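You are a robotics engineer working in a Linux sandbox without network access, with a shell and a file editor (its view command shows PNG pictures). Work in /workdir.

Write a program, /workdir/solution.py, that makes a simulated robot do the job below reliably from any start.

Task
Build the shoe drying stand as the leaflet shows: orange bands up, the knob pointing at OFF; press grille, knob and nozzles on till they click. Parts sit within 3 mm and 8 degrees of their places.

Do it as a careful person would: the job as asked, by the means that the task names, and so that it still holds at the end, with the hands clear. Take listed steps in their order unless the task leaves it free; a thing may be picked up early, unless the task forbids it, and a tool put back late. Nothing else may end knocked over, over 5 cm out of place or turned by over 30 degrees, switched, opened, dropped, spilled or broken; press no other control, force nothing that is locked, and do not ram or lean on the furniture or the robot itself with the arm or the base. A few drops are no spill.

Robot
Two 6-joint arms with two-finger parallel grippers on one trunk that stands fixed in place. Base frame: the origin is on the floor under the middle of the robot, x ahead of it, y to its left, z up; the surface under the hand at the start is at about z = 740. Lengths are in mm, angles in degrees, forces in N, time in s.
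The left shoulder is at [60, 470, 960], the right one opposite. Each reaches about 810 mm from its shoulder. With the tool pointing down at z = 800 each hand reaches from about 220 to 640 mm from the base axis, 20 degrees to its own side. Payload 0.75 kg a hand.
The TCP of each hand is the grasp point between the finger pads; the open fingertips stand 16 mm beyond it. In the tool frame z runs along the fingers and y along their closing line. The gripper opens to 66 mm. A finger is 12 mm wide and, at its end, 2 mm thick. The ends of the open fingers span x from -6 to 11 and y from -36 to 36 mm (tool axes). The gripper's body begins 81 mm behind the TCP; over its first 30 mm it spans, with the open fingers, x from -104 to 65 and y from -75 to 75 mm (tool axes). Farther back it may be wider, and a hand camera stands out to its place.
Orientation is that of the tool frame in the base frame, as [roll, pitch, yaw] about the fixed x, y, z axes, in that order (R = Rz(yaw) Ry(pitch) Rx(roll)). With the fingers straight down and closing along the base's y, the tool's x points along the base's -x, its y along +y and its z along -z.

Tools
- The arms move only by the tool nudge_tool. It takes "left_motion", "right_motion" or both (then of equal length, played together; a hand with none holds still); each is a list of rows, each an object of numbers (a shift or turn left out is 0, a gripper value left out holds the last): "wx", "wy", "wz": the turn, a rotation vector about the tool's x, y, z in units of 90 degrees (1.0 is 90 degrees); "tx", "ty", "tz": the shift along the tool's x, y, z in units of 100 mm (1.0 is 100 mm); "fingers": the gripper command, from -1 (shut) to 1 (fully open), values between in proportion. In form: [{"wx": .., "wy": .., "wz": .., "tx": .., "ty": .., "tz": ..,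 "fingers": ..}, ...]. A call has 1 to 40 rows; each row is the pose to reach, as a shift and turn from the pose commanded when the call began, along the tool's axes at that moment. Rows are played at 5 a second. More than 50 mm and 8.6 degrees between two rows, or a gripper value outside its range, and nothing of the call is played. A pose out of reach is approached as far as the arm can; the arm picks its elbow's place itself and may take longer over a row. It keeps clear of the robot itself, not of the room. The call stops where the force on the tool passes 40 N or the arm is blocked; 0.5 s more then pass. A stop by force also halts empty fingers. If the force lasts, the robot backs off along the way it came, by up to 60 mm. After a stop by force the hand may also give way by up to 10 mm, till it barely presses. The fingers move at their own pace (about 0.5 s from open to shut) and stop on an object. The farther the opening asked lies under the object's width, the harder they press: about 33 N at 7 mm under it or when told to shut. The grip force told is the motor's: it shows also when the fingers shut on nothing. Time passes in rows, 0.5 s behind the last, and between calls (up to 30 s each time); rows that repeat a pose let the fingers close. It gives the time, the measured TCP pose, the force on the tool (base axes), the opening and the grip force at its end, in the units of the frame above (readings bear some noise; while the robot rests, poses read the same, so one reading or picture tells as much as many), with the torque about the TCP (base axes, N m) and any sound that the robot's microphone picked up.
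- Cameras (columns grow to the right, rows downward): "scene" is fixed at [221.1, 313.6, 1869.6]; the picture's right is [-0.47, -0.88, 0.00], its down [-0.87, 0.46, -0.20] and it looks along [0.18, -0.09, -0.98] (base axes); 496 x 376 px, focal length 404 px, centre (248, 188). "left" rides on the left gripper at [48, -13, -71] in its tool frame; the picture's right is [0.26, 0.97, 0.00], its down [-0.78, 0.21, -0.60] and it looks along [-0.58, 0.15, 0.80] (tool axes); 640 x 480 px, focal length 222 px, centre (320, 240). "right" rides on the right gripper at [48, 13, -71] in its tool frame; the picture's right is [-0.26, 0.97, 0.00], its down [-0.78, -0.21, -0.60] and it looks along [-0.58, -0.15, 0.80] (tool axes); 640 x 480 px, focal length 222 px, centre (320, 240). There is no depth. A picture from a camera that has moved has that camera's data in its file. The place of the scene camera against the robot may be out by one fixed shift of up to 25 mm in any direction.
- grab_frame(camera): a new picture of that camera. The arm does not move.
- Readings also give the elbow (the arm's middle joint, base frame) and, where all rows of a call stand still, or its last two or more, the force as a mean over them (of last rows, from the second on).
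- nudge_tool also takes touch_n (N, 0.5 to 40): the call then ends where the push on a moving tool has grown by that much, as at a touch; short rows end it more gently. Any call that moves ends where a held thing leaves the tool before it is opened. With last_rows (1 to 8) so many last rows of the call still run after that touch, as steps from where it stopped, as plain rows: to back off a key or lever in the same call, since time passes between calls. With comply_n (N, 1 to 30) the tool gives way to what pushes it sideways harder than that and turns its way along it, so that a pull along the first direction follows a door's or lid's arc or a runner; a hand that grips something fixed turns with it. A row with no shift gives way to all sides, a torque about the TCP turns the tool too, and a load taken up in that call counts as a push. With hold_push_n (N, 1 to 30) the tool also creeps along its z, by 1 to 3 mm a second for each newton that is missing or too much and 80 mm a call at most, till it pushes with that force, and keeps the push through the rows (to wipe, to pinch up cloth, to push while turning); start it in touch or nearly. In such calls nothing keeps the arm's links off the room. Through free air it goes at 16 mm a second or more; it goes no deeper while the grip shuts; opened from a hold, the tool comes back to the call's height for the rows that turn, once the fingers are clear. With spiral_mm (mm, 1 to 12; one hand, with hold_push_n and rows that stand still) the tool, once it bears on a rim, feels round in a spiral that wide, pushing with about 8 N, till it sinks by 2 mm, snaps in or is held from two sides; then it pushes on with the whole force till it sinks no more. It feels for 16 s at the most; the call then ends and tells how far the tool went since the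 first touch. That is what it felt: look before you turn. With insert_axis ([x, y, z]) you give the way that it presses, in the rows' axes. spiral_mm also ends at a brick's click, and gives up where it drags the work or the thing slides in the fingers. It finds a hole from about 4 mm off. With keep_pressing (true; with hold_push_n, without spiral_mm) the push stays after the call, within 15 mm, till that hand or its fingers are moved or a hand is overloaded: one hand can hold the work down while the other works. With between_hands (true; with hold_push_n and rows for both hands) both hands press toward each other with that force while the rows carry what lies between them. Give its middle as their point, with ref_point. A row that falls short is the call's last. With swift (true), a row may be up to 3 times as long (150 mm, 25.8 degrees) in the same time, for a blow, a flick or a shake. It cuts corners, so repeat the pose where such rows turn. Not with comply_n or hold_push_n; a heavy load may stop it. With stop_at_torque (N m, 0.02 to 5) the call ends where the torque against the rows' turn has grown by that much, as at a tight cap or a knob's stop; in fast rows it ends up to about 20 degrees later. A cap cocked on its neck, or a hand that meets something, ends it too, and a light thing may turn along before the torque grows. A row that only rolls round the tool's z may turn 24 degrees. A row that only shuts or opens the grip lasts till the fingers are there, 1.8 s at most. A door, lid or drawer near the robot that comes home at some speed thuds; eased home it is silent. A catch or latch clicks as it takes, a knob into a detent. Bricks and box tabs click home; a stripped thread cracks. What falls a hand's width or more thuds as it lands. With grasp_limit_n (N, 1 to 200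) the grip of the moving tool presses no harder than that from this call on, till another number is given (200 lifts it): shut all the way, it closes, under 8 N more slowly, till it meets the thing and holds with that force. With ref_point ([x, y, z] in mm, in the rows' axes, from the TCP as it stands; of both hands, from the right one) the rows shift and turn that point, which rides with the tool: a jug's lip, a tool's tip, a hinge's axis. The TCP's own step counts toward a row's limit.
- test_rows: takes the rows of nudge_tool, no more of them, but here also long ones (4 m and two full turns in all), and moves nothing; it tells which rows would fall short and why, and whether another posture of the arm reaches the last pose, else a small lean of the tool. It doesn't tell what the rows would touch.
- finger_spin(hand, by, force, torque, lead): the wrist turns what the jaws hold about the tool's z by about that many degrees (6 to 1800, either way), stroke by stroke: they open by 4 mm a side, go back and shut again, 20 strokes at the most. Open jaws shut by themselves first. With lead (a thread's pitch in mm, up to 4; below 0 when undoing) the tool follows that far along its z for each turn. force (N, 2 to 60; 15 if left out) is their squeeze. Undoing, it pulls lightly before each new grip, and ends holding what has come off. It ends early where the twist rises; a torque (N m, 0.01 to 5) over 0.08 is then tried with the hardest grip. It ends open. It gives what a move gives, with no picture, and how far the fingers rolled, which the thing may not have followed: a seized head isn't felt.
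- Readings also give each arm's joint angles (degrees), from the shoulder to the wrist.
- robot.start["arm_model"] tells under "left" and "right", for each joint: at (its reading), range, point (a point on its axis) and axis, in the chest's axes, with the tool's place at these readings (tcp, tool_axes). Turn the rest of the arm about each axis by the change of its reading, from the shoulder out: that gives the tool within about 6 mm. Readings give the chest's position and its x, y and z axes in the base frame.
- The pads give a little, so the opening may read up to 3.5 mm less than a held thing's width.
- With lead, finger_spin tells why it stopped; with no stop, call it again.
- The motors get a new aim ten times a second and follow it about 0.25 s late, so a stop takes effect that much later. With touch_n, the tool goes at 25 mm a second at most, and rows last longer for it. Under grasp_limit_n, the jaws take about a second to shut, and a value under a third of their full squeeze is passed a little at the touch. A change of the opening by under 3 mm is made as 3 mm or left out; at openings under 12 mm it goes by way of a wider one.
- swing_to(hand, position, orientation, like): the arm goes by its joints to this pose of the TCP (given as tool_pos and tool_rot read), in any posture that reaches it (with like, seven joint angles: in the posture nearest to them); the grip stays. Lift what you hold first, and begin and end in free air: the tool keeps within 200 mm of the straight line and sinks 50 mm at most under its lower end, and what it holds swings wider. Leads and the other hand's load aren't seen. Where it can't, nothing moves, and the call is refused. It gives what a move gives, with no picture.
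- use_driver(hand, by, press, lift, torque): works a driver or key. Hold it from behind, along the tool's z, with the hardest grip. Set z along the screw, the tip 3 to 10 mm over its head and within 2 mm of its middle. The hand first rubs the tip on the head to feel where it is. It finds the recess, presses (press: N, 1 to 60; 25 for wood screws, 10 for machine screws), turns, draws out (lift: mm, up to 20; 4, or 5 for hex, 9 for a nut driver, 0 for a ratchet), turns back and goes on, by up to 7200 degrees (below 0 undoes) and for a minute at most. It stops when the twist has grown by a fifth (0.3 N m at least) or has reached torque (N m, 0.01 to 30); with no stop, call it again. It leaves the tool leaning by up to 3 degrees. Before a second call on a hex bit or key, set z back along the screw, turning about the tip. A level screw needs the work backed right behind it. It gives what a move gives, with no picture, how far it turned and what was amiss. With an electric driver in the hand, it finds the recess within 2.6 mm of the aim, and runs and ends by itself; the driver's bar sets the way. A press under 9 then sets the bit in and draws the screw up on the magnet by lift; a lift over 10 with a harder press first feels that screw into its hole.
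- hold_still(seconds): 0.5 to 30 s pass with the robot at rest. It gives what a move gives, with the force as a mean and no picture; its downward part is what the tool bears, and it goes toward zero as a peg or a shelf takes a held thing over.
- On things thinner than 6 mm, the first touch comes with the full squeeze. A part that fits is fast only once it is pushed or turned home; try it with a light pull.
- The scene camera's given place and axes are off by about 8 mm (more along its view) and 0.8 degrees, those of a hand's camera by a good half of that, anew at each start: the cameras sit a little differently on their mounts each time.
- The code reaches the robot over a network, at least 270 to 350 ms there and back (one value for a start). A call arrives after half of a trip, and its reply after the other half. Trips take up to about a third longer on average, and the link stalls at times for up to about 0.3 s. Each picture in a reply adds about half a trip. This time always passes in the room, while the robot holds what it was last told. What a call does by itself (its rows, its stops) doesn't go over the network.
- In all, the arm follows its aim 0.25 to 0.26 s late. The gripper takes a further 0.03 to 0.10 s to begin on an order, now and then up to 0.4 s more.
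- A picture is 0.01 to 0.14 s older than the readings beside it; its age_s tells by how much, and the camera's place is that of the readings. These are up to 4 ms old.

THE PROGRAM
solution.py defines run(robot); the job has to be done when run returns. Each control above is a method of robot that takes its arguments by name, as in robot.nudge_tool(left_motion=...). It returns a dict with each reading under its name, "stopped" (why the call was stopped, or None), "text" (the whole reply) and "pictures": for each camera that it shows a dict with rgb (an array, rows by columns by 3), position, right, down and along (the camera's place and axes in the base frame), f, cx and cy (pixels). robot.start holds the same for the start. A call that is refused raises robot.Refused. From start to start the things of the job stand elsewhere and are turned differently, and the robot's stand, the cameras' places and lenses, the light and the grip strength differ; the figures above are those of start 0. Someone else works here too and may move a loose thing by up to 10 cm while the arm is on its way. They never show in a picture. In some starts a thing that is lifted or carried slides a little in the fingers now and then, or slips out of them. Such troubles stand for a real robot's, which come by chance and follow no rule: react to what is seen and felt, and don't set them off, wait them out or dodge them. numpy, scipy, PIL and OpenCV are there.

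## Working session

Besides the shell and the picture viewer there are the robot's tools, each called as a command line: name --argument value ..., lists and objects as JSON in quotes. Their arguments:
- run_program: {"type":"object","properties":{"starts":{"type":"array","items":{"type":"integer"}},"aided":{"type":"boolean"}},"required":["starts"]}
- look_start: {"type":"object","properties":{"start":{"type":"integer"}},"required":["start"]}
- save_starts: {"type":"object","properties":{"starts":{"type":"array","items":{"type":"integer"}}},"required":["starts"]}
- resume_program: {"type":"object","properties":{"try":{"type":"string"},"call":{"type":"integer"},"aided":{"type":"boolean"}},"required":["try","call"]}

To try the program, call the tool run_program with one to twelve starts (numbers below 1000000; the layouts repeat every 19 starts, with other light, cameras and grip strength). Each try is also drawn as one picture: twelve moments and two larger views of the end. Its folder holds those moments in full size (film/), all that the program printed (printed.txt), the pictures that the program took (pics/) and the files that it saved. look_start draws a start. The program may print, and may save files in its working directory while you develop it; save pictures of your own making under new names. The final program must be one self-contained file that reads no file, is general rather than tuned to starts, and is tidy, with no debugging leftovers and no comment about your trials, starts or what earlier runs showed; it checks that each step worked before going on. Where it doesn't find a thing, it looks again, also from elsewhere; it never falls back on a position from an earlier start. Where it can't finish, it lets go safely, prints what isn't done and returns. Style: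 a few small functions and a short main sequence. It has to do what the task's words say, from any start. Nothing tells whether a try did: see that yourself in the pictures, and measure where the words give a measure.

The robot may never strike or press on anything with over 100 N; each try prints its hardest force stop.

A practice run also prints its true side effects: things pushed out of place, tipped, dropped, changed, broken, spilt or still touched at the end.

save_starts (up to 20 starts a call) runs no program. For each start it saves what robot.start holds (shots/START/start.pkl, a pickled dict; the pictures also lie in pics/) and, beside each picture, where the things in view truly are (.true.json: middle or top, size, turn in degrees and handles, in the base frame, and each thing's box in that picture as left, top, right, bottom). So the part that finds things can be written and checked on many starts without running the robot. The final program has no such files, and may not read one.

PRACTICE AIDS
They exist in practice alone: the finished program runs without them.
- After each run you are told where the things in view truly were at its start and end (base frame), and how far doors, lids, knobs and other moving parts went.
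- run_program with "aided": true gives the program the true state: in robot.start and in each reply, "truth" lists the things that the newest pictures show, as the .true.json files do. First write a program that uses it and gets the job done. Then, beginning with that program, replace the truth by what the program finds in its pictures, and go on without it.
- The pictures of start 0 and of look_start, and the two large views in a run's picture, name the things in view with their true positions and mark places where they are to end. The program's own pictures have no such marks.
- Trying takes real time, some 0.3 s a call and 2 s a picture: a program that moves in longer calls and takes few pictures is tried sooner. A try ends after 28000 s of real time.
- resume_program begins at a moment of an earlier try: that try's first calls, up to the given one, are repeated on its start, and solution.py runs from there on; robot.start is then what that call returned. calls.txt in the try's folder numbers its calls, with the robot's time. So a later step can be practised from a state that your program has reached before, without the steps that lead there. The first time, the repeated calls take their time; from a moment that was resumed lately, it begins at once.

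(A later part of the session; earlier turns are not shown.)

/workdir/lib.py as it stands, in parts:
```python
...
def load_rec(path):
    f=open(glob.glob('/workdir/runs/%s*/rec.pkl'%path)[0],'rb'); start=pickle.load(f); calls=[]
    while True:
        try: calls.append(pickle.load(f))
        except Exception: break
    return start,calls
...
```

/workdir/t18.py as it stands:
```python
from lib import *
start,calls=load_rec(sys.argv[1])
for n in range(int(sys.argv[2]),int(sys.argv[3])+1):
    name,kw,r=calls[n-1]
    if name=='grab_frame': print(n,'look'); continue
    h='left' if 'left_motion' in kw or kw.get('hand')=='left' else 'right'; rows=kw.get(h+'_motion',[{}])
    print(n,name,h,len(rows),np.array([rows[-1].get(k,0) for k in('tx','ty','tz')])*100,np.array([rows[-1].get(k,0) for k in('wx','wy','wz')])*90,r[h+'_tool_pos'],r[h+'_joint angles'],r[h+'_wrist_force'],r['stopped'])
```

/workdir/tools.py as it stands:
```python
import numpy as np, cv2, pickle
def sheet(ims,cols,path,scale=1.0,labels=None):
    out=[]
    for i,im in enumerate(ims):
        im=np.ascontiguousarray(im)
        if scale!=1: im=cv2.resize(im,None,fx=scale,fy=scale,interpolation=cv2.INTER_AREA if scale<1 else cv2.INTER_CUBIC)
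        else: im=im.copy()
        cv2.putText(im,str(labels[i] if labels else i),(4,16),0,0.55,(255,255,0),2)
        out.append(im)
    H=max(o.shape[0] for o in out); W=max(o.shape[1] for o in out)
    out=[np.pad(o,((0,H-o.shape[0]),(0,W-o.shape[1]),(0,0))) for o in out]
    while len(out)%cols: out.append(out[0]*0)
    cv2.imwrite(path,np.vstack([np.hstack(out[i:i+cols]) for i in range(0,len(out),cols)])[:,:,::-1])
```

```bash
cd /workdir && python t18.py 015_start1 283 296; echo; grep -vE "stops so far: ., the hardest at 4. N$" runs/015_start4/log.txt | grep -E "TROUBLE|stopped|reach|leant" | cut -c1-330 | head; grep -vE "stops so far: ., the hardest at 4. N$" runs/015_start4/log.txt | sed -n '/^389 /,/^470 /p' | cut -c1-150
```

```text
283 nudge_tool left 7 [31.7   0.65 15.98] [-0.02 -4.57 -0.66] [490.2, 75.0, 827.6] [39.8, 36.8, 0.0, 104.8, 158.3, 22.2, -157.3] [1.4, -2.2, 3.8] None
284 nudge_tool left 8 [1.99 0.34 9.05] [-0.02 -0.66  0.11] [491.8, 72.7, 818.1] [39.9, 38.5, 0.0, 104.0, 158.8, 23.1, -158.1] [-4.7, 5.4, 5.5] None
285 nudge_tool left 23 [-1.66 -7.31  6.2 ] [-2.91 17.18  3.25] [491.1, 63.1, 816.3] [42.1, 38.0, 0.0, 92.9, 28.6, 7.8, -29.4] [-5.0, 4.5, 3.1] None
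286 nudge_tool left 4 [-23.57  -0.93 -21.83] [ 0.16 -1.72 -0.02] [490.2, 61.9, 828.7] [42.2, 36.5, 0.0, 92.7, 23.5, 9.3, -24.3] [1.7, -1.2, -5.6] None
287 nudge_tool left 21 [12.51 13.24 -8.95] [  2.94 -17.31  -3.82] [490.5, 79.7, 844.1] [39.1, 34.5, 0.0, 106.6, 157.3, 23.7, -156.2] [-3.9, 3.2, 3.9] None
288 look
289 nudge_tool left 5 [15.05 -0.61 10.29] [ 0.2  -1.91  0.67] [489.8, 76.9, 825.4] [39.5, 37.9, 0.0, 106.4, 161.3, 28.1, -160.6] [-4.7, 4.3, 5.3] None
290 nudge_tool left 9 [ 5.28 -1.41 11.74] [-0.09  0.28 -0.31] [493.8, 73.4, 814.9] [39.6, 40.1, 0.0, 104.7, 162.2, 28.7, -161.1] [-14.0, 14.2, 8.0] None
291 nudge_tool left 25 [-5.49 -7.62  3.7 ] [-2.98 18.34  4.01] [491.9, 63.2, 813.1] [42.0, 38.4, 0.0, 93.7, 42.7, 5.7, -43.7] [-4.7, 3.0, -0.4] None
292 nudge_tool left 4 [-16.42  -0.67 -16.38] [ 0.26 -0.8  -0.41] [489.2, 63.9, 813.3] [42.0, 38.0, 0.0, 93.7, 35.8, 7.0, -36.6] [10.2, -8.5, -17.3] None
293 nudge_tool left 22 [ 10.71  16.   -11.98] [  3.69 -24.62  -4.64] [476.5, 67.5, 814.0] [42.4, 36.8, 0.0, 93.3, 21.1, 12.9, -21.1] [-4.0, 5.1, 3.5] stopped in row 5 (left hand): the force on the tool passed its limit at 40 N (the readings are from after the stop); the commanded pose is now the measured one
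294 nudge_tool left 5 [-39.77  -1.98 -38.76] [ 0.11 -2.63  0.16] [480.8, 65.8, 854.9] [42.4, 32.4, 0.0, 92.9, 16.5, 15.5, -16.7] [1.3, 0.7, -5.9] None
295 nudge_tool left 18 [ 101.21 -191.08   23.81] [-19.4   -2.85 -19.88] [306.1, -27.8, 797.5] [75.6, 41.8, 0.0, 90.3, -63.8, 39.5, 107.0] [-2.6, 8.1, 3.4] None
296 look

182 t447    >> stops so far: 1, the hardest at 41 N | stopped in row 9 (left hand): the force on the tool passed its limit at 41 N (the readings are from after the stop); the commanded pose is now the measured one
182 t447 TROUBLE the left arm was stopped: stopped in row 9 (left hand): the force on the tool passed its limit at 41 N (the readings are from after the stop); the commanded pose is now the measured one
524 t1207 TROUBLE the left arm was stopped: out of reach
839 t2034 TROUBLE no
1156 t2859 TROUBLE no
1469 t3678 TROUBLE no
1652 t4219 TROUBLE the left arm was stopped: out of reach
1934 t5031 TROUBLE no
2074 t5404 TROUBLE the left arm was stopped: out of reach
2137 t5575 TROUBLE no clear way
389 t856 closed [-0.97 -0.57  0.42] 26.50
389 t856 tilt 0 0.43 7.37
391 t862 in hand [ 0.31 -1.05 -2.45] [ 0.97 -0.15 -0.78] 0.36 6 25
391 t862 stand [ 0.69 -0.1   0.44] 0.57
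394 t871 HOOK knob A 0 [2.6 1.2 8.5] [ 1.2  1.3 -2.7] [ 1.   0.9 -6. ] IN
397 t875 in hand [-0.24  1.76 -0.73] [-0.64  0.16 -0.21] 0.45 6 25
397 t875 stand [0.11 0.33 0.36] 0.52
400 t885 HOOK knob B 0 [5.3 1.1 8.5] [ 0.6  0.6 -0.3] [-0.6  1.  -1.4] FAIL
403 t889 in hand [ 0.09  2.62 -5.1 ] [-0.48  0.27  0.53] 0.46 6 25
403 t889 stand [-0.09 -0.56 -0.54] 0.33
406 t900 HOOK knob C 0 [ 5.1 -0.8  8.2] [-0.4  0.1 -3. ] [-0.2  0.6 -5.9] IN
409 t905 in hand [-0.33  3.63 -3.2 ] [-0.    0.6  -0.57] 0.55 6 25
409 t905 stand [0.02 0.18 0.45] 0.47
412 t917 HOOK knob D 0 [ 2.1 -2.4  7.3] [-0.3  0.9  1.3] [-3.   7.4 -0.5] FAIL
415 t921 in hand [-0.48  2.21 -1.41] [-0.8  -0.33 -0.08] 0.56 0 0
415 t921 stand [ 0.23 -0.2  -1.92] 0.52
418 t930 HOOK knob A 1 [3.4 1.5 8.3] [ 1.8  1.  -0.5] [-0.4  0.7 -0.2] FAIL
421 t934 in hand [-0.47  2.7  -0.26] [-0.03 -0.26  0.03] 0.49 6 25
421 t934 stand [-0.11 -0.65  0.13] 0.53
424 t944 HOOK knob B 1 [4.9 1.9 8.3] [ 0.2  0.1 -0.7] [-0.9 -0.7 -1.4] FAIL
427 t951 in hand [-0.6   2.37 -0.69] [-0.41  0.09 -0.45] 0.46 6 25
427 t951 stand [0.25 0.96 0.22] 0.42
430 t963 HOOK knob C 1 [5.2 1.2 8.6] [-0.3 -0.3 -2.8] [-1.6  0.1 -4.2] IN
433 t969 in hand [-0.24  1.97 -0.79] [-0.21 -0.24 -0.87] 0.55 6 25
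433 t969 stand [-0.04  0.03 -1.64] 0.39
436 t981 HOOK knob D 1 [2.  1.2 8. ] [-0.1  0.8 -0.1] [-3.8  2.2  0.9] FAIL
439 t985 in hand [-0.83 -0.55 -0.47] [-0.03  0.01  0.85] 0.52 6 25
439 t985 stand [-0.18 -0.14 -0.19] 0.37
442 t994 HOOK knob A -1 [ 3.1 -0.   7.6] [-0.4 -1.  -0.6] [-2.6 -0.3  0. ] FAIL
445 t1000 in hand [-0.54  0.52  0.49] [ 0.84 -0.22  1.28] 0.53 6 25
445 t1000 stand [ 0.06  0.37 -0.65] 0.42
448 t1010 HOOK knob B -1 [ 5.3 -0.7  9.3] [-2.8 -2.1 -1.6] [-2.  -2.3 -4.2] IN
451 t1016 in hand [-0.04  0.95  0.52] [-0.    0.11 -0.85] 0.59 0 0
451 t1016 stand [-0.15  0.36  0.41] 0.37
454 t1027 HOOK knob C -1 [ 6.6 -0.9  7.4] [-0.7 -2.5 -2.7] [-2.5 -2.1 -4.1] IN
457 t1033 in hand [-0.07 -1.06 -0.64] [-0.18 -0.33  0.5 ] 0.55 0 0
457 t1033 stand [-0.28  0.24  0.97] 0.37
460 t1044 HOOK knob D -1 [ 3.  -1.3  7.7] [-1.3 -1.2 -1.4] [-2.6 -0.6 -2.8] FAIL
463 t1049 in hand [-0.52 -0.43  0.14] [-0.22  0.34  0.58] 0.51 6 25
463 t1049 stand [ 0.07  0.13 -0.91] 0.36
466 t1058 HOOK knob A 0 [ 4.2 -0.3  6.7] [ 0.9 -0.1 -0.3] [-2.9  1.9  0. ] FAIL
469 t1062 in hand [-0.22  0.65 -0.37] [ 0.18 -0.37  0.14] 0.54 6 25
469 t1062 stand [-0.08  0.16 -0.27] 0.40
472 t1073 HOOK knob B 0 [5.1 1.  9.2] [-2.2 -0.3  0.1] [-3.3  2.8 -0.3] FAIL
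475 t1079 in hand [ 0.1  -1.43  0.1 ] [-0.57 -0.02  0.31] 0.55 6 25
475 t1079 stand [-0.13  0.42  0.07] 0.54
478 t1090 HOOK knob C 0 [ 5.9 -0.2  7.3] [-1.1  0.5 -0.4] [-3.   2.  -0.3] FAIL
481 t1096 in hand [-0.05  3.74  0.83] [0.83 0.04 0.97] 0.52 6 25
481 t1096 stand [-0.02  0.27 -0.15] 0.46
484 t1107 HOOK knob D 0 [1.2 0.1 8.8] [-1.  -2.  -2.6] [-1.1 -2.1 -4.3] IN
487 t1112 in hand [-0.38 -0.61 -0.9 ] [0.05 0.41 0.6 ] 0.54 6 25
487 t1112 stand [-0.22 -0.01  0.37] 0.44
490 t1121 HOOK knob A 1.70 [2.8 1.  8.5] [-0.1  0.9 -0.1] [-2.7  4.  -0.4] FAIL
493 t1126 in hand [-0.08  0.23  0.24] [-0.14 -0.48 -0.15] 0.53 6 25
493 t1126 stand [ 0.15  0.13 -0.48] 0.51
496 t1136 HOOK knob B 1.70 [4.9 3.2 9.2] [-3.2  1.8  2.8] [-5.2  3.7  1.2] FAIL
499 t1142 in hand [-0.27  2.06 -0.78] [ 2.85 -0.19  3.5 ] 0.49 6 25
499 t1142 stand [-0.43 -0.09  1.76] 0.56
502 t1153 HOOK knob C 1.70 [4.8 1.3 8.4] [-1.3  0.8 -0.1] [-3.6  2.8 -0.4] FAIL
505 t1159 in hand [-0.28  5.06  0.24] [-1.11  0.13  0.26] 0.57 0 0
505 t1159 stand [-0.31  0.35  0.94] 0.62
508 t1169 HOOK knob D 1.70 [1.1 1.2 9. ] [-0.9 -0.  -2.2] [-1.5  0.2 -4.3] IN
511 t1175 in hand [-0.06  3.7   0.02] [2.27 0.23 1.75] 0.54 6 25
511 t1175 stand [ 0.05  0.15 -0.4 ] 0.57
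514 t1184 HOOK knob A -1.70 [ 3.2 -2.4  8.4] [-0.3 -3.   0.4] [-3.2  2.6 -0. ] FAIL
517 t1190 in hand [0.21 4.27 0.08] [-1.01 -0.11  0.98] 0.60 0 0
517 t1190 stand [-0.17 -0.16  0.75] 0.71
520 t1199 HOOK knob B -1.70 [ 5.7 -1.6  7.1] [-3.5 -2.5  1.1] [-3.2  1.3 -0.4] FAIL
523 t1205 in hand [ 0.35  3.54 -0.99] [-1.11  0.28 -0.13] 0.58 0 0
523 t1205 stand [-0.02 -0.46  0.4 ] 0.53
524 t1207 TROUBLE the left arm was stopped: out of reach
568 t1335 stand [-0.22  1.26 -0.82] 0.92
568 t1335 on seat [ 0.   -0.03 -0.04 -0.05] [ 1.01 -0.38  1.98]
568 t1335 search knob [np.float64(0.88), np.float64(0.75), np.float64(0.66)] 0
568 t1335 ===== knob left True 0.48 21.00 21.00
571 t1350 refit [ 1.74 -0.39 -0.21] 0.74
573 t1353 refit [ 0.15 -0.04  0.13] 0.71
575 t1356 closed [0.42 1.07 0.19] 25.80
575 t1356 tilt 40 2.28 6.27
577 t1362 in hand [ 0.33  1.23 -0.05] [ 0.71  0.08 -0.97] 0.57 0 0
577 t1362 stand [0.16 1.5  0.95] 0.56
580 t1371 HOOK knob A 0 [ 2.6 -0.2  8.5] [ 2.4  0.2 -3.5] [ 2.1  0.2 -6.8] IN
583 t1375 in hand [0.25 0.5  0.48] [-0.51  0.1  -0.32] 0.57 0 0
583 t1375 stand [ 0.   -0.01  0.  ] 0.49
586 t1384 HOOK knob B 0 [5.2 0.8 8.6] [ 1.8  0.5 -2.7] [ 1.6  0.1 -7. ] IN
589 t1389 in hand [-0.19 -0.58  1.42] [ 0.48 -0.24  0.08] 0.58 0 0
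589 t1389 stand [-0.04 -0.76 -0.48] 0.52
592 t1400 HOOK knob C 0 [ 6.  -0.2  8.4] [ 0.3  1.2 -0.5] [-0.3  1.  -1.9] FAIL
595 t1404 in hand [-0.11  5.66  1.39] [-1.31  0.17  0.12] 0.55 0 0
595 t1404 stand [0.14 0.53 0.62] 0.51
598 t1415 HOOK knob D 0 [2.5 2.  8.5] [ 1.6  0.9 -2.5] [ 1.1  0.6 -6.1] IN
601 t1419 in hand [ 0.09  2.64 -0.55] [-0.2  -0.04 -0.38] 0.58 0 0
601 t1419 stand [0.   0.06 0.19] 0.53
604 t1428 HOOK knob A 1 [3.3 2.2 8.9] [0.4 2.7 1.3] [-1.7  3.8  0.2] FAIL
607 t1433 in hand [0.25 0.32 0.84] [-0.02 -0.21 -0.08] 0.63 0 0
607 t1433 stand [-0.01 -0.02 -0.51] 0.46
610 t1442 HOOK knob B 1 [5.6 1.2 8.7] [0.3 5.7 1.5] [-0.6  4.9  0.3] FAIL
613 t1448 in hand [ 0.    2.71 -0.31] [ 0.18 -0.38 -0.2 ] 0.60 0 0
613 t1448 stand [-0.24 -1.35 -0.81] 0.55
616 t1458 HOOK knob C 1 [5.7 2.4 8.5] [0.9 5.  0.5] [-4.7  0.9  0.2] FAIL
619 t1464 in hand [-0.07  0.55  0.27] [-0.35  0.21  0.2 ] 0.60 0 0
619 t1464 stand [-0.04 -0.89 -2.33] 0.61
622 t1475 HOOK knob D 1 [2.5 2.4 7.4] [0.5 3.8 0. ] [-3.3  2.1  0.3] FAIL
625 t1479 in hand [0.3  0.13 0.36] [ 0.01  0.05 -0.38] 0.61 0 0
625 t1479 stand [0.07 2.29 3.02] 0.52
628 t1488 HOOK knob A -1 [ 3.1 -1.4  7.7] [2.  0.6 0.8] [ 0.5  0.5 -0. ] FAIL
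631 t1493 in hand [ 0.53  6.17 -0.47] [ 0.48 -0.21  1.22] 0.62 0 0
631 t1493 stand [-0.16 -0.57 -0.21] 0.47
634 t1503 HOOK knob B -1 [4.8 0.2 8.5] [ 1.2  1.6 -0.8] [-4.5 -2.  -0.3] FAIL
637 t1509 in hand [ 0.2   4.33 -0.29] [-1.48  0.67  0.65] 0.56 0 0
637 t1509 stand [ 0.17 -1.65 -3.69] 0.31
640 t1521 HOOK knob C -1 [ 4.7  1.4 13.8] [1.5 8.1 4.6] [-2.3  0.3  0.7] FAIL
643 t1526 in hand [0.34 0.39 0.09] [0.07 0.   0.07] 0.54 6 25
643 t1526 stand [-0.05 -0.54  0.18] 0.54
646 t1537 HOOK knob D -1 [ 2.5  2.6 10.9] [0.5 6.5 5.1] [-0.2  2.5  0.4] FAIL
649 t1542 in hand [-0.02  0.3   0.24] [ 0.18 -0.02 -0.32] 0.51 6 25
649 t1542 stand [-0.05  0.72  1.66] 0.57
652 t1551 HOOK knob A 0 [4.2 1.1 6.9] [ 1.6  2.6 -0.4] [-1.4  2.8  0.7] FAIL
655 t1557 in hand [-0.07 -0.16  0.26] [0.16 0.19 0.21] 0.55 0 0
655 t1557 stand [-0.   -0.07 -0.75] 0.50
658 t1566 HOOK knob B 0 [6.4 2.1 7.8] [-1.   4.5 -0. ] [-2.7  2.8  0.7] FAIL
661 t1572 in hand [ 0.33 -0.12 -0.33] [-0.21 -0.55 -0.22] 0.55 6 25
661 t1572 stand [ 0.24 -0.8  -2.7 ] 0.53
664 t1583 HOOK knob C 0 [6.8 3.1 9.1] [0.4 7.7 5.3] [-0.6  3.3  0.5] FAIL
667 t1589 in hand [0.13 0.1  0.33] [-0.13  0.5   0.08] 0.53 6 25
667 t1589 stand [ 0.03  0.32 -0.11] 0.21
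670 t1599 HOOK knob D 0 [2.4 2.4 8.2] [-1.1  5.6  5.6] [-1.6  2.8  0.7] FAIL
673 t1604 in hand [-0.05  0.38 -0.15] [ 0.16 -0.06 -0.08] 0.54 6 25
673 t1604 stand [-0.32 -0.43  0.76] 0.44
676 t1614 HOOK knob A 1.70 [4.  3.1 7.5] [ 1.7  4.5 -0.9] [0.  4.6 0.6] FAIL
679 t1619 in hand [ 0.02 -0.27  0.09] [-0.46 -0.19  0.14] 0.54 6 25
679 t1619 stand [0.   0.23 0.29] 0.43
682 t1629 HOOK knob B 1.70 [6.9 3.9 8.1] [-1.2  5.5  0.3] [-1.7  4.6  1.1] FAIL
685 t1634 in hand [ 0.1   0.06 -0.14] [0.57 0.24 0.13] 0.54 6 25
685 t1634 stand [ 0.15 -0.55 -1.07] 0.51
688 t1645 HOOK knob C 1.70 [6.4 3.1 7.8] [-0.1 10.1  5.6] [-1.   4.9  0.6] FAIL
691 t1651 in hand [-0.03  0.01  0.17] [-0.04 -0.08 -0.24] 0.53 6 25
691 t1651 stand [ 0.13 -0.2   0.06] 0.37
694 t1662 HOOK knob D 1.70 [3.3 4.7 7.7] [-0.6  7.6  5.9] [-0.6  4.8  0.6] FAIL
697 t1667 in hand [-0.05 -0.05  0.27] [ 0.28 -0.16  0.38] 0.54 6 25
697 t1667 stand [-0.4   0.26  0.57] 0.31
700 t1676 HOOK knob A -1.70 [4.  0.3 8. ] [ 1.3 -0.1 -1.5] [-2.  -0.2  0.4] FAIL
703 t1682 in hand [-0.17  0.24  0.06] [ 0.08  0.07 -0.62] 0.52 6 25
703 t1682 stand [0.08 0.93 1.6 ] 0.41
706 t1692 HOOK knob B -1.70 [5.7 0.3 8.6] [-0.7  2.6  0.4] [-1.3  2.   0.8] FAIL
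709 t1697 in hand [ 0.14 -0.24 -0.12] [-0.18  0.08  0.15] 0.54 6 25
709 t1697 stand [ 0.29 -1.1  -2.58] 0.42
712 t1708 HOOK knob C -1.70 [ 6.1  1.9 10.4] [0.2 6.5 6.1] [-1.7  1.   1.2] FAIL
715 t1714 in hand [ 0.03 -0.06 -0.24] [ 0.26 -0.17  0.01] 0.52 6 25
715 t1714 stand [ 0.12 -0.11  0.04] 0.55
718 t1724 HOOK knob D -1.70 [2.3 1.2 9.6] [-0.2  4.9  5.8] [-0.7  1.5  0.3] FAIL
721 t1730 in hand [0.05 0.25 0.3 ] [-0.54 -0.03  0.12] 0.51 6 25
721 t1730 stand [-0.54  0.24 -0.09] 0.26
724 t1739 HOOK knob A 0 [3.5 1.5 7.8] [ 1.5  2.7 -1. ] [-0.8  2.9  0.9] FAIL
727 t1744 in hand [-0.17  0.07 -0.01] [ 0.39  0.38 -0.4 ] 0.50 6 25
727 t1744 stand [ 0.16 -0.01 -1.37] 0.29
730 t1754 HOOK knob B 0 [7.1 1.6 7.8] [-1.7  3.1  0. ] [-2.   2.6  1.1] FAIL
733 t1760 in hand [ 0.03 -0.38 -0.24] [-0.25 -0.31  0.37] 0.55 6 25
733 t1760 stand [ 0.19 -0.85  0.28] 0.15
736 t1770 HOOK knob C 0 [6.9 2.  8.4] [-0.1  7.4  5.9] [-1.6  3.2  0.8] FAIL
739 t1776 in hand [ 0.1  -0.01  0.04] [0.43 0.1  0.15] 0.50 6 25
739 t1776 stand [-0.08  0.57 -0.19] 0.32
742 t1786 HOOK knob D 0 [2.5 1.5 7.4] [-0.6  5.5  4.8] [-0.9  3.5  0.4] FAIL
745 t1791 in hand [-0.08 -0.16  0.26] [-0.08 -0.19 -0.24] 0.53 6 25
745 t1791 stand [-0.16  0.64 -0.21] 0.43
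748 t1800 HOOK knob A 0 [3.5 1.1 7.4] [ 1.5  2.  -1.2] [-0.7  3.   0.7] FAIL
751 t1806 in hand [ 0.17  3.8  -0.67] [0.76 0.23 0.93] 0.48 6 25
751 t1806 stand [ 0.17 -0.4   0.13] 0.41
754 t1815 HOOK knob B 0 [6.3 1.9 7.8] [-1.3  3.5 -0.6] [-2.   3.4  0.7] FAIL
757 t1821 in hand [0.05 0.42 0.46] [-0.15  0.24  0.14] 0.52 6 25
757 t1821 stand [ 0.15 -0.44  0.14] -0.00
760 t1832 HOOK knob C 0 [ 5.8  3.3 10.2] [ 0.1  9.6 12.5] [-2.1  3.3  0.8] FAIL
763 t1837 in hand [0.22 0.03 0.04] [ 0.13  0.07 -0.16] 0.53 6 25
763 t1837 stand [0. 0. 0.] 0.00
766 t1848 HOOK knob D 0 [ 2.   2.3 10. ] [-0.9  6.9 12.2] [-1.1  3.7  0.7] FAIL
769 t1853 in hand [ 0.08 -0.19  0.24] [ 0.02 -0.27  0.32] 0.55 6 25
769 t1853 stand [-0.17  0.11 -0.04] 0.20
772 t1862 HOOK knob A 0 [3.2 2.  8.8] [ 1.3  2.1 -1.4] [-1.3  3.3  0.3] FAIL
775 t1867 in hand [-0.07  0.29 -0.5 ] [ 0.12 -0.08 -0.09] 0.52 6 25
775 t1867 stand [ 0.   -0.23 -0.21] 0.38
778 t1877 HOOK knob B 0 [6.6 1.7 6.9] [-2.1  2.8 -0.4] [-1.8  2.7  0.5] FAIL
781 t1882 in hand [0.11 0.11 0.06] [ 0.04  0.15 -0.24] 0.54 6 25
781 t1882 stand [0. 0. 0.] 0.03
784 t1893 HOOK knob C 0 [ 5.3  1.1 10.2] [-0.5  8.1 12.2] [-2.1  2.5  0.7] FAIL
787 t1898 in hand [-0.04 -0.27  0.16] [-0.26 -0.18  0.2 ] 0.56 0 0
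787 t1898 stand [0. 0. 0.] 0.00
790 t1909 HOOK knob D 0 [ 2.2  2.  10.1] [-1.4  6.2 11.8] [-1.5  3.4  0.7] FAIL
793 t1914 in hand [-0.19  0.14  0.12] [ 0.34 -0.01 -0.31] 0.56 0 0
793 t1914 stand [-0.06  0.23 -0.08] 0.19
796 t1923 HOOK knob A 0 [4.1 1.6 8. ] [ 1.4  2.5 -1.5] [-0.4  3.9  0.7] FAIL
799 t1928 in hand [-0.12  0.21 -0.39] [-0.16  0.06  0.54] 0.53 6 25
799 t1928 stand [ 0.06  0.04 -0.01] 0.39
802 t1938 HOOK knob B 0 [5.6 2.1 7.7] [-1.7  2.8 -0.6] [-1.9  2.7  0.4] FAIL
805 t1943 in hand [-0.32 -0.81  0.8 ] [ 0.35 -0.4  -0.32] 0.55 0 0
805 t1943 stand [ 0.05 -0.17  0.33] 0.00
808 t1954 HOOK knob C 0 [5.3 2.5 8.8] [-0.3  9.2 10.1] [-1.8  3.2  0.5] FAIL
811 t1959 in hand [ 0.09  0.7  -0.6 ] [-0.33  0.67  0.36] 0.54 6 25
811 t1959 stand [-0.03 -0.59  0.19] 0.46
814 t1971 HOOK knob D 0 [ 2.9  3.5 10.8] [-1.4  7.8 12.2] [-1.3  3.   0.6] FAIL
817 t1976 in hand [-0.1   0.15 -0.04] [ 0.34 -0.33 -0.07] 0.53 6 25
817 t1976 stand [-0.09  0.79 -0.26] 0.32
820 t1985 HOOK knob A 0 [3.7 0.1 7.7] [ 1.1  2.2 -1.5] [-0.4  3.1  0.5] FAIL
823 t1990 in hand [ 0.23 -0.36 -0.13] [-0.09 -0.37  0.23] 0.53 6 25
< truncated lines 229-576 >
... [-0.01  0.09  0.01] 0.51 6 25
1614 t4085 stand [-0.2  -0.81  0.25] 0.18
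1618 t4100 HOOK knob D 0 [-1.5 -2.6 19.2] [-8.6  3.4 10.5] [-4.9  4.2  3.9] FAIL
1621 t4108 in hand [ 0.29 -0.29  1.8 ] [ 0.28 -0.3   0.22] 0.44 6 25
1621 t4108 stand [-0.03  1.28 -0.77] 0.19
1624 t4120 HOOK knob A 1.70 [3.6 1.9 7.6] [-0.8  3.3  1.5] [-2.9 11.7 -3.8] IN
1627 t4128 in hand [0.42 0.49 0.63] [-0.11  0.18 -0.43] 0.44 6 25
1627 t4128 stand [ 0.04 -0.63 -1.05] 0.29
1630 t4142 HOOK knob B 1.70 [5.  2.3 9.2] [-3.9  1.3  2.4] [-3.4  8.5 -0.1] FAIL
1633 t4150 in hand [ 0.07  2.88 -0.21] [0.01 0.31 0.75] 0.47 6 25
1633 t4150 stand [ 0.05 -0.85 -0.85] 0.44
1637 t4168 HOOK knob C 1.70 [ 3.8  2.4 10.7] [-6.8 -1.1 10.1] [ 7.1 -4.9 -2.1] FAIL
1640 t4178 in hand [ 0.25 -2.81  0.39] [-0.27  0.05 -0.44] 0.46 6 25
1640 t4178 stand [-0.89  2.87 -0.49] 0.37
1644 t4193 HOOK knob D 1.70 [1.6 1.4 8.7] [-4.8 -2.   9.2] [-3.1  6.4  0.3] FAIL
1647 t4201 in hand [ 0.18  2.98 -0.07] [0.6  0.1  1.73] 0.45 6 25
1647 t4201 stand [-1.41  3.91 -0.94] 0.26
1651 t4217 HOOK knob A -1.70 [ 2.9 -1.3  8.7] [-2.1 -1.   2. ] [  9.6 -10.2  -2.9] FAIL
1652 t4219 TROUBLE the left arm was stopped: out of reach
1655 t4227 in hand [ 0.26 -4.17  1.37] [ 0.67 -0.42 -1.03] 0.52 6 25
1659 t4234 rests [-14.11   4.53   1.28] 0.71
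1664 t4241 ===== knob left True 0.48 21.00 21.00
1666 t4245 refit [-1.04  0.58  0.19] 0.75
1668 t4248 refit [-0.38 -0.28 -0.07] 0.73
1670 t4252 closed [-0.43 -1.19  1.4 ] 26.50
1670 t4252 tilt -20 1.93 7.16
1672 t4257 in hand [ 0.24 -0.59 -1.53] [ 0.55 -0.16 -0.86] 0.48 6 25
1672 t4257 stand [-0.17  0.6  -0.21] 0.02
1675 t4267 HOOK knob A 0 [3.5 0.5 8.1] [ 0.5  0.8 -1.4] [-3.1  0.2 -0.3] FAIL
1678 t4271 in hand [-0.12  1.36 -0.69] [-0.05  0.56  0.14] 0.51 6 25
1678 t4271 stand [ 1.24  2.23 -0.88] 0.03
1681 t4281 HOOK knob B 0 [ 5.2 -0.7  8.3] [-2.9 -0.2 -1. ] [-3.9  0.5 -0.4] FAIL
1684 t4286 in hand [ 0.38 -0.45  0.39] [-0.82 -0.25 -0.12] 0.60 0 0
1684 t4286 stand [-0.35  2.04  1.78] 0.17
1687 t4296 HOOK knob C 0 [ 5.8 -0.2  8.1] [-2.2 -0.9 -0.3] [-3.9  0.7  0.2] FAIL
1690 t4302 in hand [-0.04  0.63  0.32] [0.49 0.13 0.06] 0.58 0 0
1690 t4302 stand [-0.74  1.82 -0.64] 0.20
1693 t4312 HOOK knob D 0 [ 2.5 -1.4  8.5] [ 0.   0.1 -0.1] [-3.6  0.9 -0.2] FAIL
1696 t4316 in hand [-0.06  2.6   0.26] [ 0.16 -0.39 -0.16] 0.55 6 25
1696 t4316 stand [-1.93  0.41 -0.3 ] 0.22
1699 t4326 HOOK knob A 1 [2.3 0.5 8.9] [ 0.3 -1.   0.9] [-2.3 -0.6 -0.1] FAIL
1702 t4330 in hand [-0.19 -0.89 -0.09] [0.52 0.32 0.15] 0.55 0 0
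1702 t4330 stand [-0.01  0.32  0.48] 0.26
1705 t4340 HOOK knob B 1 [5.9 0.5 8.4] [-2.5 -1.8  1.4] [-2.8 -1.3 -0.7] FAIL
1708 t4345 in hand [ 0.06  1.63 -0.18] [-1.26 -0.05 -0.14] 0.58 0 0
1708 t4345 stand [-0.09  1.09  0.39] 0.40
1711 t4356 HOOK knob C 1 [ 5.8 -0.3  8.2] [-2.5 -2.7  2.2] [-2.8 -1.1 -0.5] FAIL
1714 t4362 in hand [-0.01  5.57 -0.1 ] [-0.99  0.09  0.49] 0.57 0 0
1714 t4362 stand [-0.06 -0.49 -0.74] 0.35
1717 t4373 HOOK knob D 1 [1.5 0.5 7.9] [-2.8  1.   2.2] [-3.5  1.6 -0.7] FAIL
1720 t4378 in hand [-0.03  4.62  0.57] [-0.41 -0.14 -0.42] 0.45 6 25
1720 t4378 stand [-0.04  0.91  1.17] 0.36
1723 t4388 HOOK knob A -1 [ 2.4 -2.4  8.5] [ 2.5 -3.2 -2.9] [ 2.7 -2.8 -7.5] IN
1726 t4394 in hand [ 0.1   3.12 -0.88] [-0.48  0.23 -0.36] 0.58 0 0
1726 t4394 stand [-0.04 -1.41 -0.89] 0.40
1729 t4404 HOOK knob B -1 [ 5.  -2.   7.8] [-4.  -2.9  2.1] [-3.4 -1.4 -0.1] FAIL
1732 t4411 in hand [-0.06  4.43  0.62] [-0.59 -0.32 -0.31] 0.39 6 25
1732 t4411 stand [ 0.05 -2.86 -1.61] 0.37
1735 t4424 HOOK knob C -1 [ 2.9 -3.9 16.9] [-8.   1.   9.1] [-5.6  2.8  0.3] FAIL
1738 t4431 in hand [ 0.23 -0.81  0.06] [0.29 0.16 0.73] 0.37 6 25
1738 t4431 stand [ 0.22 -0.62 -0.13] 0.12
1741 t4443 HOOK knob D -1 [-0.8 -2.3 15.7] [-7.1  1.6  8. ] [-4.5  3.9 -0.4] FAIL
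1744 t4450 in hand [0.35 0.46 0.59] [-0.41 -0.25 -0.53] 0.40 6 25
1744 t4450 stand [-0.29  0.89 -0.35] 0.41
1747 t4460 HOOK knob A 0 [ 3.1 -0.5  7.6] [-0.6  0.4  1.2] [-1.9 11.3 -8.4] IN
1750 t4467 in hand [ 0.27  0.38 -0.3 ] [ 0.85  0.31 -0.44] 0.42 6 25
1750 t4467 stand [ 0.09 -0.5   0.19] 0.32
1753 t4478 HOOK knob B 0 [4.3 0.4 8.5] [-3.2 -0.1  1.8] [-4.8  5.  -0.1] FAIL
1756 t4485 in hand [-0.32 -0.22 -0.72] [-0.78  0.19  0.4 ] 0.41 6 25
1756 t4485 stand [-0.18 -0.22  1.82] 0.31
1759 t4497 HOOK knob C 0 [ 2.3  0.7 16. ] [-8.5  1.6  9.1] [-5.2  3.9  0.3] FAIL
1762 t4504 in hand [-0.31 -0.48 -0.25] [ 0.12 -0.04  0.62] 0.39 6 25
1762 t4504 stand [0.45 0.53 0.09] 0.40
1765 t4516 HOOK knob D 0 [-1.1 -0.3 15.8] [-7.8  3.1  9. ] [-4.8  4.7 -0.5] FAIL
1768 t4523 in hand [0.06 0.87 0.69] [ 0.43 -0.19 -0.74] 0.43 6 25
1768 t4523 stand [-0.29  1.85  1.84] 0.25
1771 t4533 HOOK knob A 1.70 [3.4 1.4 6.8] [-2.7  3.3  1.4] [-3.5  5.1  0.3] FAIL
1774 t4540 in hand [0.39 0.35 0.06] [-0.02  0.1  -0.15] 0.45 6 25
1774 t4540 stand [-0.04 -1.52 -1.49] 0.27
1777 t4551 HOOK knob B 1.70 [5.2 1.5 8.1] [-3.9  2.5  2. ] [-4.6  5.5  0.1] FAIL
1780 t4558 in hand [-0.15 -0.56 -0.54] [0.1  0.16 0.82] 0.43 6 25
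1780 t4558 stand [ 0.33 -0.98  0.27] 0.45
1783 t4570 HOOK knob C 1.70 [ 3.  -1.1 15.9] [-8.8  3.1  9.1] [-4.6  5.6 -0.5] FAIL
1786 t4578 in hand [0.07 0.33 0.07] [-0.54 -0.23 -0.44] 0.40 6 25
1786 t4578 stand [-0.14  0.56  0.92] 0.34
1789 t4590 HOOK knob D 1.70 [-0.1 -0.7 16.7] [-8.7  3.5 11. ] [-4.8  6.   0.2] FAIL
1792 t4596 in hand [ 0.03 -0.26  0.14] [0.25 0.14 0.04] 0.44 6 25
1792 t4596 stand [-0.15  1.88  1.72] 0.31
1795 t4606 HOOK knob A -1.70 [ 3.1 -1.1  7. ] [-2.7 -3.1  4.6] [-3.9  0.8  0.1] FAIL
1798 t4613 in hand [ 0.11  0.46 -0.46] [ 0.48 -0.27 -0.02] 0.43 6 25
1798 t4613 stand [0.09 0.25 0.13] 0.41
1801 t4624 HOOK knob B -1.70 [ 5.5 -1.5  7.8] [-5.8 -3.6  5.4] [-5.3  2.7 -0.2] FAIL
1804 t4631 in hand [ 0.01 -0.61 -0.07] [-0.72  0.19  0.5 ] 0.41 6 25
1804 t4631 stand [ 0.15 -1.53 -1.24] 0.51
1807 t4644 HOOK knob C -1.70 [ 2.8 -4.3 16.1] [-8.8 -6.8 15.4] [-4.8  1.9 -0. ] FAIL
1810 t4651 in hand [0.31 0.39 0.45] [-0.03 -0.27 -0.22] 0.42 6 25
1810 t4651 stand [ 0.05  0.47 -0.16] 0.53
1813 t4663 HOOK knob D -1.70 [ 0.  -4.  16.8] [-8.7 -5.5 15.7] [-5.4  3.8  0.2] FAIL
1816 t4670 in hand [0.01 0.17 0.4 ] [ 0.32  0.33 -0.18] 0.45 6 25
1816 t4670 stand [-0.06  0.77  0.77] 0.54
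1819 t4680 HOOK knob A 0 [ 3.6 -0.6  7. ] [-2.6 -2.1  5.4] [-2.9  1.6  0.1] FAIL
1822 t4687 in hand [-0.17  0.44 -0.64] [ 0.26 -0.4  -0.3 ] 0.46 6 25
1822 t4687 stand [-0.17 -0.52 -0.18] 0.34
1825 t4698 HOOK knob B 0 [ 4.9 -1.2  8.4] [-6.3 -2.7  6.2] [-4.2  1.7  0.2] FAIL
1828 t4706 in hand [-0.01 -0.62  0.4 ] [0.2  0.53 0.75] 0.41 6 25
1828 t4706 stand [ 0.24 -1.71 -1.37] 0.47
1831 t4718 HOOK knob C 0 [ 3.  -2.3 15.8] [-10.2   1.4   9.6] [-5.1  2.9 -0.4] FAIL
1834 t4725 in hand [-0.25 -0.17 -0.81] [-0.19 -0.29 -0.13] 0.44 6 25
1834 t4725 stand [-0.2   1.18  0.55] 0.40
1837 t4738 HOOK knob D 0 [-0.8  0.1 16. ] [-9.3  2.6 10.7] [-5.   4.2 -0.4] FAIL
1840 t4744 in hand [-0.12  0.59  0.1 ] [ 2.01  0.15 -0.11] 0.46 6 25
1840 t4744 stand [-0.17  1.43  1.9 ] 0.44
1843 t4754 HOOK knob A 0 [ 3.2 -0.2  7.8] [-1.3 -1.2  2.8] [-2.9  1.  -1.4] FAIL
1846 t4761 in hand [-0.02  0.09  0.25] [-1.13  0.16 -0.  ] 0.46 6 25
1846 t4761 stand [ 0.11 -0.71 -0.55] 0.48
1849 t4772 HOOK knob B 0 [4.6 0.8 8.5] [-6.2  1.   4.1] [-4.7  5.1 -0.8] FAIL
1852 t4779 in hand [-0.18 -0.39 -0.83] [-1.17 -0.15  0.08] 0.42 6 25
1852 t4779 stand [ 0.18 -0.66 -0.71] 0.48
1855 t4792 HOOK knob C 0 [ 3.  -2.9 15.9] [-8.5 -5.9 14.8] [-4.   1.7  0.1] FAIL
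1858 t4799 in hand [-0.34 -0.19 -0.63] [ 0.21 -0.23 -0.03] 0.42 6 25
1858 t4799 stand [-0.07 -0.91 -0.73] 0.50
1861 t4812 HOOK knob D 0 [ 0.1 -1.2 14.9] [-8.2 -4.  14.4] [-4.5  4.8 -0. ] FAIL
1864 t4818 in hand [0.06 0.26 0.28] [ 0.24  0.21 -0.13] 0.45 6 25
1864 t4818 stand [0.14 1.99 1.1 ] 0.33
1867 t4828 HOOK knob A 0 [ 4.2 -2.2  7.4] [-1.9 -2.8  3.9] [-3.   0.9  0.1] FAIL
1870 t4835 in hand [-0.05  0.01  0.13] [0.17 0.08 0.25] 0.43 6 25
1870 t4835 stand [-0.26 -0.62  0.2 ] 0.46
1873 t4846 HOOK knob B 0 [ 6.  -0.9  7.1] [-5.2 -3.2  5.1] [-4.   2.6 -0.3] FAIL
1876 t4853 in hand [-0.37 -0.69 -0.76] [-0.66  0.23  0.24] 0.43 6 25
1876 t4853 stand [-0.15 -0.33  0.22] 0.52
1879 t4865 HOOK knob C 0 [ 2.9 -2.3 14.7] [-8.  -6.1 13.3] [-3.6  1.7 -0.1] FAIL
1882 t4872 in hand [-0.08  0.51  0.57] [ 0.23 -0.54 -0.44] 0.39 6 25
1882 t4872 stand [ 0.08 -0.01 -0.4 ] 0.52
1885 t4884 HOOK knob D 0 [-0.5 -2.7 15.3] [-7.7 -4.3 14.2] [-3.8  2.4  0.1] FAIL
1888 t4890 in hand [0.38 0.3  0.37] [ 0.31  0.25 -0.42] 0.43 6 25
1888 t4890 stand [0.   2.07 1.6 ] 0.29
1891 t4900 HOOK knob A 0 [ 3.5 -0.7  7.3] [-1.8 -2.3  4.3] [-3.4  0.2  0.6] FAIL
1894 t4907 in hand [ 0.16  0.15 -0.2 ] [ 0.15 -0.11  0.02] 0.44 6 25
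1894 t4907 stand [ 0.13 -1.35 -1.29] 0.48
1897 t4918 HOOK knob B 0 [ 5.3 -0.5  8.6] [-5.3 -1.7  5.1] [-3.7  1.2  0.3] FAIL
1900 t4925 in hand [ 0.29 -0.06  0.38] [0.09 0.07 0.48] 0.44 6 25
1900 t4925 stand [ 0.45 -2.   -1.84] 0.55
1903 t4937 HOOK knob C 0 [ 4.3 -3.4 15.4] [-8.5 -7.7 15.5] [-4.1  1.9 -0.2] FAIL
1906 t4944 in hand [ 0.04  0.01 -0.2 ] [-0.16 -0.37 -0.07] 0.44 6 25
1906 t4944 stand [-0.18  0.63  0.85] 0.35
1909 t4957 HOOK knob D 0 [-0.9 -1.1 15.7] [-8.3 -3.6 15.2] [-4.2  4.1  0.2] FAIL
1912 t4963 in hand [-0.03  0.25  0.31] [-0.01  0.39 -0.16] 0.45 6 25
1912 t4963 stand [-0.26  1.5   0.97] 0.41
1915 t4973 HOOK knob A 0 [ 3.7 -0.7  7.2] [-2.3 -1.8  4.4] [-2.8  0.6  0.1] FAIL
1918 t4980 in hand [-0.21 -0.27 -0.8 ] [ 0.23 -0.34  0.07] 0.49 6 25
1918 t4980 stand [-0.08 -0.27  0.08] 0.45
1921 t4990 HOOK knob B 0 [ 6.4 -1.5  7.7] [-4.8 -3.1  4.8] [-4.7  1.8  0.1] FAIL
1924 t4998 in hand [-0.08  0.01  0.36] [0.08 0.34 0.26] 0.44 6 25
1924 t4998 stand [ 0.2  -1.2  -0.93] 0.55
1927 t5010 HOOK knob C 0 [ 3.7 -3.5 15. ] [-8.1 -6.7 14.6] [-3.8  0.8 -0.3] FAIL
1930 t5017 in hand [-0.34 -0.38 -1.28] [-0.17  0.03  0.22] 0.47 6 25
1930 t5017 stand [-0.16 -0.26 -0.41] 0.33
1933 t5029 HOOK knob D 0 [-0.1 -1.6 14.3] [-7.5 -4.1 13.5] [-4.1  3.6 -0.6] FAIL
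1934 t5031 TROUBLE no
1937 t5038 in hand [-0.35  0.48 -0.27] [ 0.57 -0.51 -1.04] 0.54 6 25
1941 t5045 rests [10.72  1.36  0.87] 0.75
1945 t5051 ===== knob left True 0.50 21.00 21.00
1947 t5055 refit [ 1.1   0.1  -0.27] 0.77
1949 t5057 refit [ 0.85 -0.08  0.29] 0.75
1951 t5061 closed [ 0.65 -0.41  2.31] 26.50
1951 t5061 tilt 60 3.09 6.39
1953 t5066 in hand [0.2  2.41 0.03] [ 1.25 -0.31 -0.33] 0.53 6 25
1953 t5066 stand [1.29 3.88 0.87] 0.42
1956 t5076 HOOK knob A 0 [ 2.   0.1 10.4] [-0.  -0.6 -0.8] [ 0.2 -0.3 -4.3] IN
1959 t5080 in hand [ 0.23  0.95 -0.57] [-0.95  0.46 -1.03] 0.59 0 0
1959 t5080 stand [0.32 0.98 1.01] 0.50
1962 t5090 HOOK knob B 0 [6.7 0.1 9. ] [1.1 1.3 0.9] [-0.8  1.8  0.3] FAIL
1965 t5095 in hand [ 0.09 -0.76 -0.41] [ 0.2  -0.18  0.04] 0.58 0 0
1965 t5095 stand [-0.02 -0.3   0.22] 0.40
1968 t5106 HOOK knob C 0 [ 6.4  1.7 10.2] [1.1 1.6 1. ] [-0.1  2.5 -0. ] FAIL
1971 t5110 in hand [-0.12  1.05 -0.1 ] [0.04 0.22 0.09] 0.60 0 0
1971 t5110 stand [-1.15  0.2   0.78] 0.56
1974 t5121 HOOK knob D 0 [ 1.9 -0.5  8.4] [1.8 1.2 0.7] [ 0.6  2.5 -0.3] FAIL
1977 t5125 in hand [0.07 3.27 1.18] [-0.72  0.09  0.01] 0.55 0 0
1977 t5125 stand [-0.1   0.38  0.47] 0.66
1980 t5134 HOOK knob A 1 [2.9 0.4 9.8] [1.8 2.1 0.9] [0.5 3.1 0.3] FAIL
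1983 t5138 in hand [0.56 0.9  0.1 ] [ 0.03 -0.01 -0.09] 0.60 0 0
1983 t5138 stand [-0.16  0.24  0.08] 0.53
1986 t5148 HOOK knob B 1 [5.7 1.2 8.7] [1.4 3.9 1.4] [0.4 4.6 0.4] FAIL
1989 t5153 in hand [ 0.1  -0.53  0.37] [ 0.21 -0.18  0.28] 0.59 0 0
1989 t5153 stand [-0.06 -0.42 -0.52] 0.54
1992 t5163 HOOK knob C 1 [5.6 1.  9.2] [0.8 3.1 1.1] [-0.   3.2 -0.3] FAIL
1995 t5168 in hand [0.12 1.42 0.85] [ 0.11 -0.2   0.36] 0.59 0 0
1995 t5168 stand [-0.02 -0.06 -0.05] 0.53
1998 t5179 HOOK knob D 1 [2.9 2.9 9.9] [0.5 2.7 0.9] [-1.7  2.  -0.5] FAIL
2001 t5183 in hand [-0.1   0.59  0.15] [-0.03  0.39 -0.99] 0.59 0 0
2001 t5183 stand [-0.05  0.46  0.56] 0.54
2004 t5192 HOOK knob A -1 [ 2.7 -0.6 10.1] [ 2.  -0.7  0.7] [-0.1  1.2  0.3] FAIL
2007 t5197 in hand [-0.15  0.83 -0.12] [-0.53 -0.34  0.31] 0.59 0 0
2007 t5197 stand [ 0.08 -0.24 -0.41] 0.55
2010 t5206 HOOK knob B -1 [ 5.8  0.4 10.3] [ 1.6  0.  -0.6] [ 1.3 -0.5 -5. ] IN
2013 t5212 in hand [ 0.14  2.43 -0.84] [-0.14  0.33  0.65] 0.55 6 25
2013 t5212 stand [ 0.01 -0.21  0.08] 0.45
2016 t5222 HOOK knob C -1 [ 5.2  0.  10. ] [0.9 1.2 1.3] [-0.3  1.6 -0.2] FAIL
2019 t5228 in hand [0.24 0.17 0.68] [-0.29  0.34 -0.14] 0.50 6 25
2019 t5228 stand [-0.17  0.6  -0.24] 0.51
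2022 t5238 HOOK knob D -1 [ 2.6 -0.8 10.2] [ 1.9 -0.6 -1.5] [ 1.2 -1.2 -4.8] IN
2025 t5243 in hand [-0.17  3.88  0.02] [-0.26 -0.11 -0.33] 0.55 6 25
2025 t5243 stand [ 0.19 -0.26  0.1 ] 0.45
2028 t5252 HOOK knob A 0 [ 2.9 -0.1  8.8] [2.1 0.7 0.6] [ 0.2  3.1 -0.1] FAIL
2031 t5257 in hand [-0.15  3.38 -0.61] [ 0.55 -0.4   0.31] 0.54 6 25
2031 t5257 stand [-0.14 -0.71  0.28] 0.62
2034 t5268 HOOK knob B 0 [ 6.   0.4 10.1] [ 2.1  0.4 -1. ] [ 0.5  2.  -1.6] FAIL
2037 t5274 in hand [ 0.21 11.23  0.12] [-1.86 -0.17  1.44] 0.63 0 0
2037 t5274 stand [ 0.2  -0.47  0.18] 0.32
2041 t5293 HOOK knob C 0 [ 5.9  4.5 16.4] [ 3.6  9.3 10.2] [-2.4  2.8 10.1] FAIL
2044 t5303 in hand [ 0.1   0.6  -0.14] [-2.05  0.18  1.07] 0.45 6 25
2044 t5303 stand [-0.06 -0.72  0.28] 0.39
2048 t5322 HOOK knob D 0 [ 2.6  4.4 20.4] [ 1.1 10.2 14.5] [-1.9  3.8 11.4] FAIL
2051 t5332 in hand [  0.41 -11.06   1.02] [ 1.52  0.31 -3.6 ] 0.41 6 25
2051 t5332 stand [ 0.34 -1.62  0.62] 0.48
2054 t5342 HOOK knob A 1.70 [4.6 2.4 9.4] [1.7 3.1 0.5] [-0.2  4.1  0.2] FAIL
2057 t5348 in hand [0.24 1.92 1.05] [ 0.49 -0.45 -0.83] 0.48 6 25
2057 t5348 stand [ 0.12  1.96 -0.75] 0.41
2060 t5359 HOOK knob B 1.70 [7.8 2.9 9.5] [1.  3.6 1.3] [-1.1  3.5  0. ] FAIL
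2063 t5365 in hand [ 0.28  3.95 -1.06] [-0.8  -0.09  0.1 ] 0.54 6 25
2063 t5365 stand [ 0.01 -0.84  0.32] 0.28
2066 t5378 HOOK knob C 1.70 [ 6.   3.6 12. ] [2.3 6.9 4.1] [-8.8  0.7  6.2] FAIL
2069 t5385 in hand [0.36 0.42 0.18] [ 0.39  0.13 -0.68] 0.50 6 25
2069 t5385 stand [ 0.07 -0.12  0.04] 0.18
2072 t5398 HOOK knob D 1.70 [ 3.1  3.1 10.5] [1.2 5.5 3.3] [ 1.  13.3 12.2] FAIL
2074 t5404 TROUBLE the left arm was stopped: out of reach
2118 t5528 stand [-0.22 -0.17 -0.64] 0.91
2118 t5528 on seat [-0.05 -0.03 -0.09 -0.04] [0.92 3.58 2.14]
2118 t5528 search knob [np.float64(0.78), np.float64(0.73), np.float64(0.57), np.float64(0.17), np.float64(0.1), np.float64(0.04)] 0
2118 t5528 ===== knob left True 4.62 27.00 27.00
2121 t5541 refit [ 1.29 -0.27  0.02] 0.77
2123 t5544 refit [ 0.31 -0.06 -0.19] 0.73
2125 t5548 closed [-0.77 -1.29  2.39] 25.80
2125 t5548 tilt 140 2.50 9.78
2127 t5550 in hand [0.21 0.44 0.68] [-0.81 -0.13 -0.78] 0.58 0 0
2127 t5550 stand [0.17 0.57 0.57] 0.83
2130 t5559 HOOK knob A 0 [ 2.4 -0.5  4.8] [ 1.9 -0.6 -0.2] [2.7 0.4 0.4] FAIL
2133 t5563 in hand [0.63 3.03 0.73] [ 0.64 -0.66  3.13] 0.61 0 0
2133 t5563 stand [ 0.   -0.08 -0.29] 0.78
2136 t5573 HOOK knob B 0 [ 5.6 -0.6  7.3] [-1.8 -2.4 -1.7] [-0.5 -1.8 -8.8] IN
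2137 t5575 TROUBLE no clear way
2140 t5579 in hand [-0.17 -1.21  0.04] [-0.95  0.59 -2.97] 0.60 0 0
2144 t5585 rests [-0.66  1.84 -0.49] 0.77
```

```bash
cd /workdir
cat > t19.py <<'E'
from lib import *
run,k=sys.argv[1],int(sys.argv[2]); ns=list(map(int,sys.argv[3:]))
start,calls=load_rec(run)
ims=[]
for n in ns:
    r=calls[n-1][2]; p=list(r['pictures'].values())[0]
    ims.append(np.array(p['rgb'],np.uint8))
while len(ims)%2: ims.append(ims[0]*0)
out=np.vstack([np.hstack(ims[i:i+2]) for i in range(0,len(ims),2)])
cv2.imwrite('/tmp/a.png',out[...,::-1])
E
python t19.py 015_start4 4 391 403 577 760
```

```text
Traceback (most recent call last):
  File "/workdir/t19.py", line 6, in <module>
    r=calls[n-1][2]; p=list(r['pictures'].values())[0]
                       ~~~~~~~~~~~~~~~~~~~~~~~~~~~~^^^
IndexError: list index out of range
```

View /tmp/a.png

```text
The path /tmp/a.png does not exist. Please provide a valid path.
```

```bash
cd /workdir && python t19.py 015_start4 4 391 403 577 757 2>&1 | tail -1; python - <<'E'
from lib import *
s,c=load_rec('015_start4')
print([ (i+1) for i,x in enumerate(c) if x[0]=='grab_frame' and (385<i<410 or 570<i<590 or 750<i<765)])
E
```

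```text
[387, 391, 397, 403, 409, 573, 577, 583, 589, 757, 763]
```

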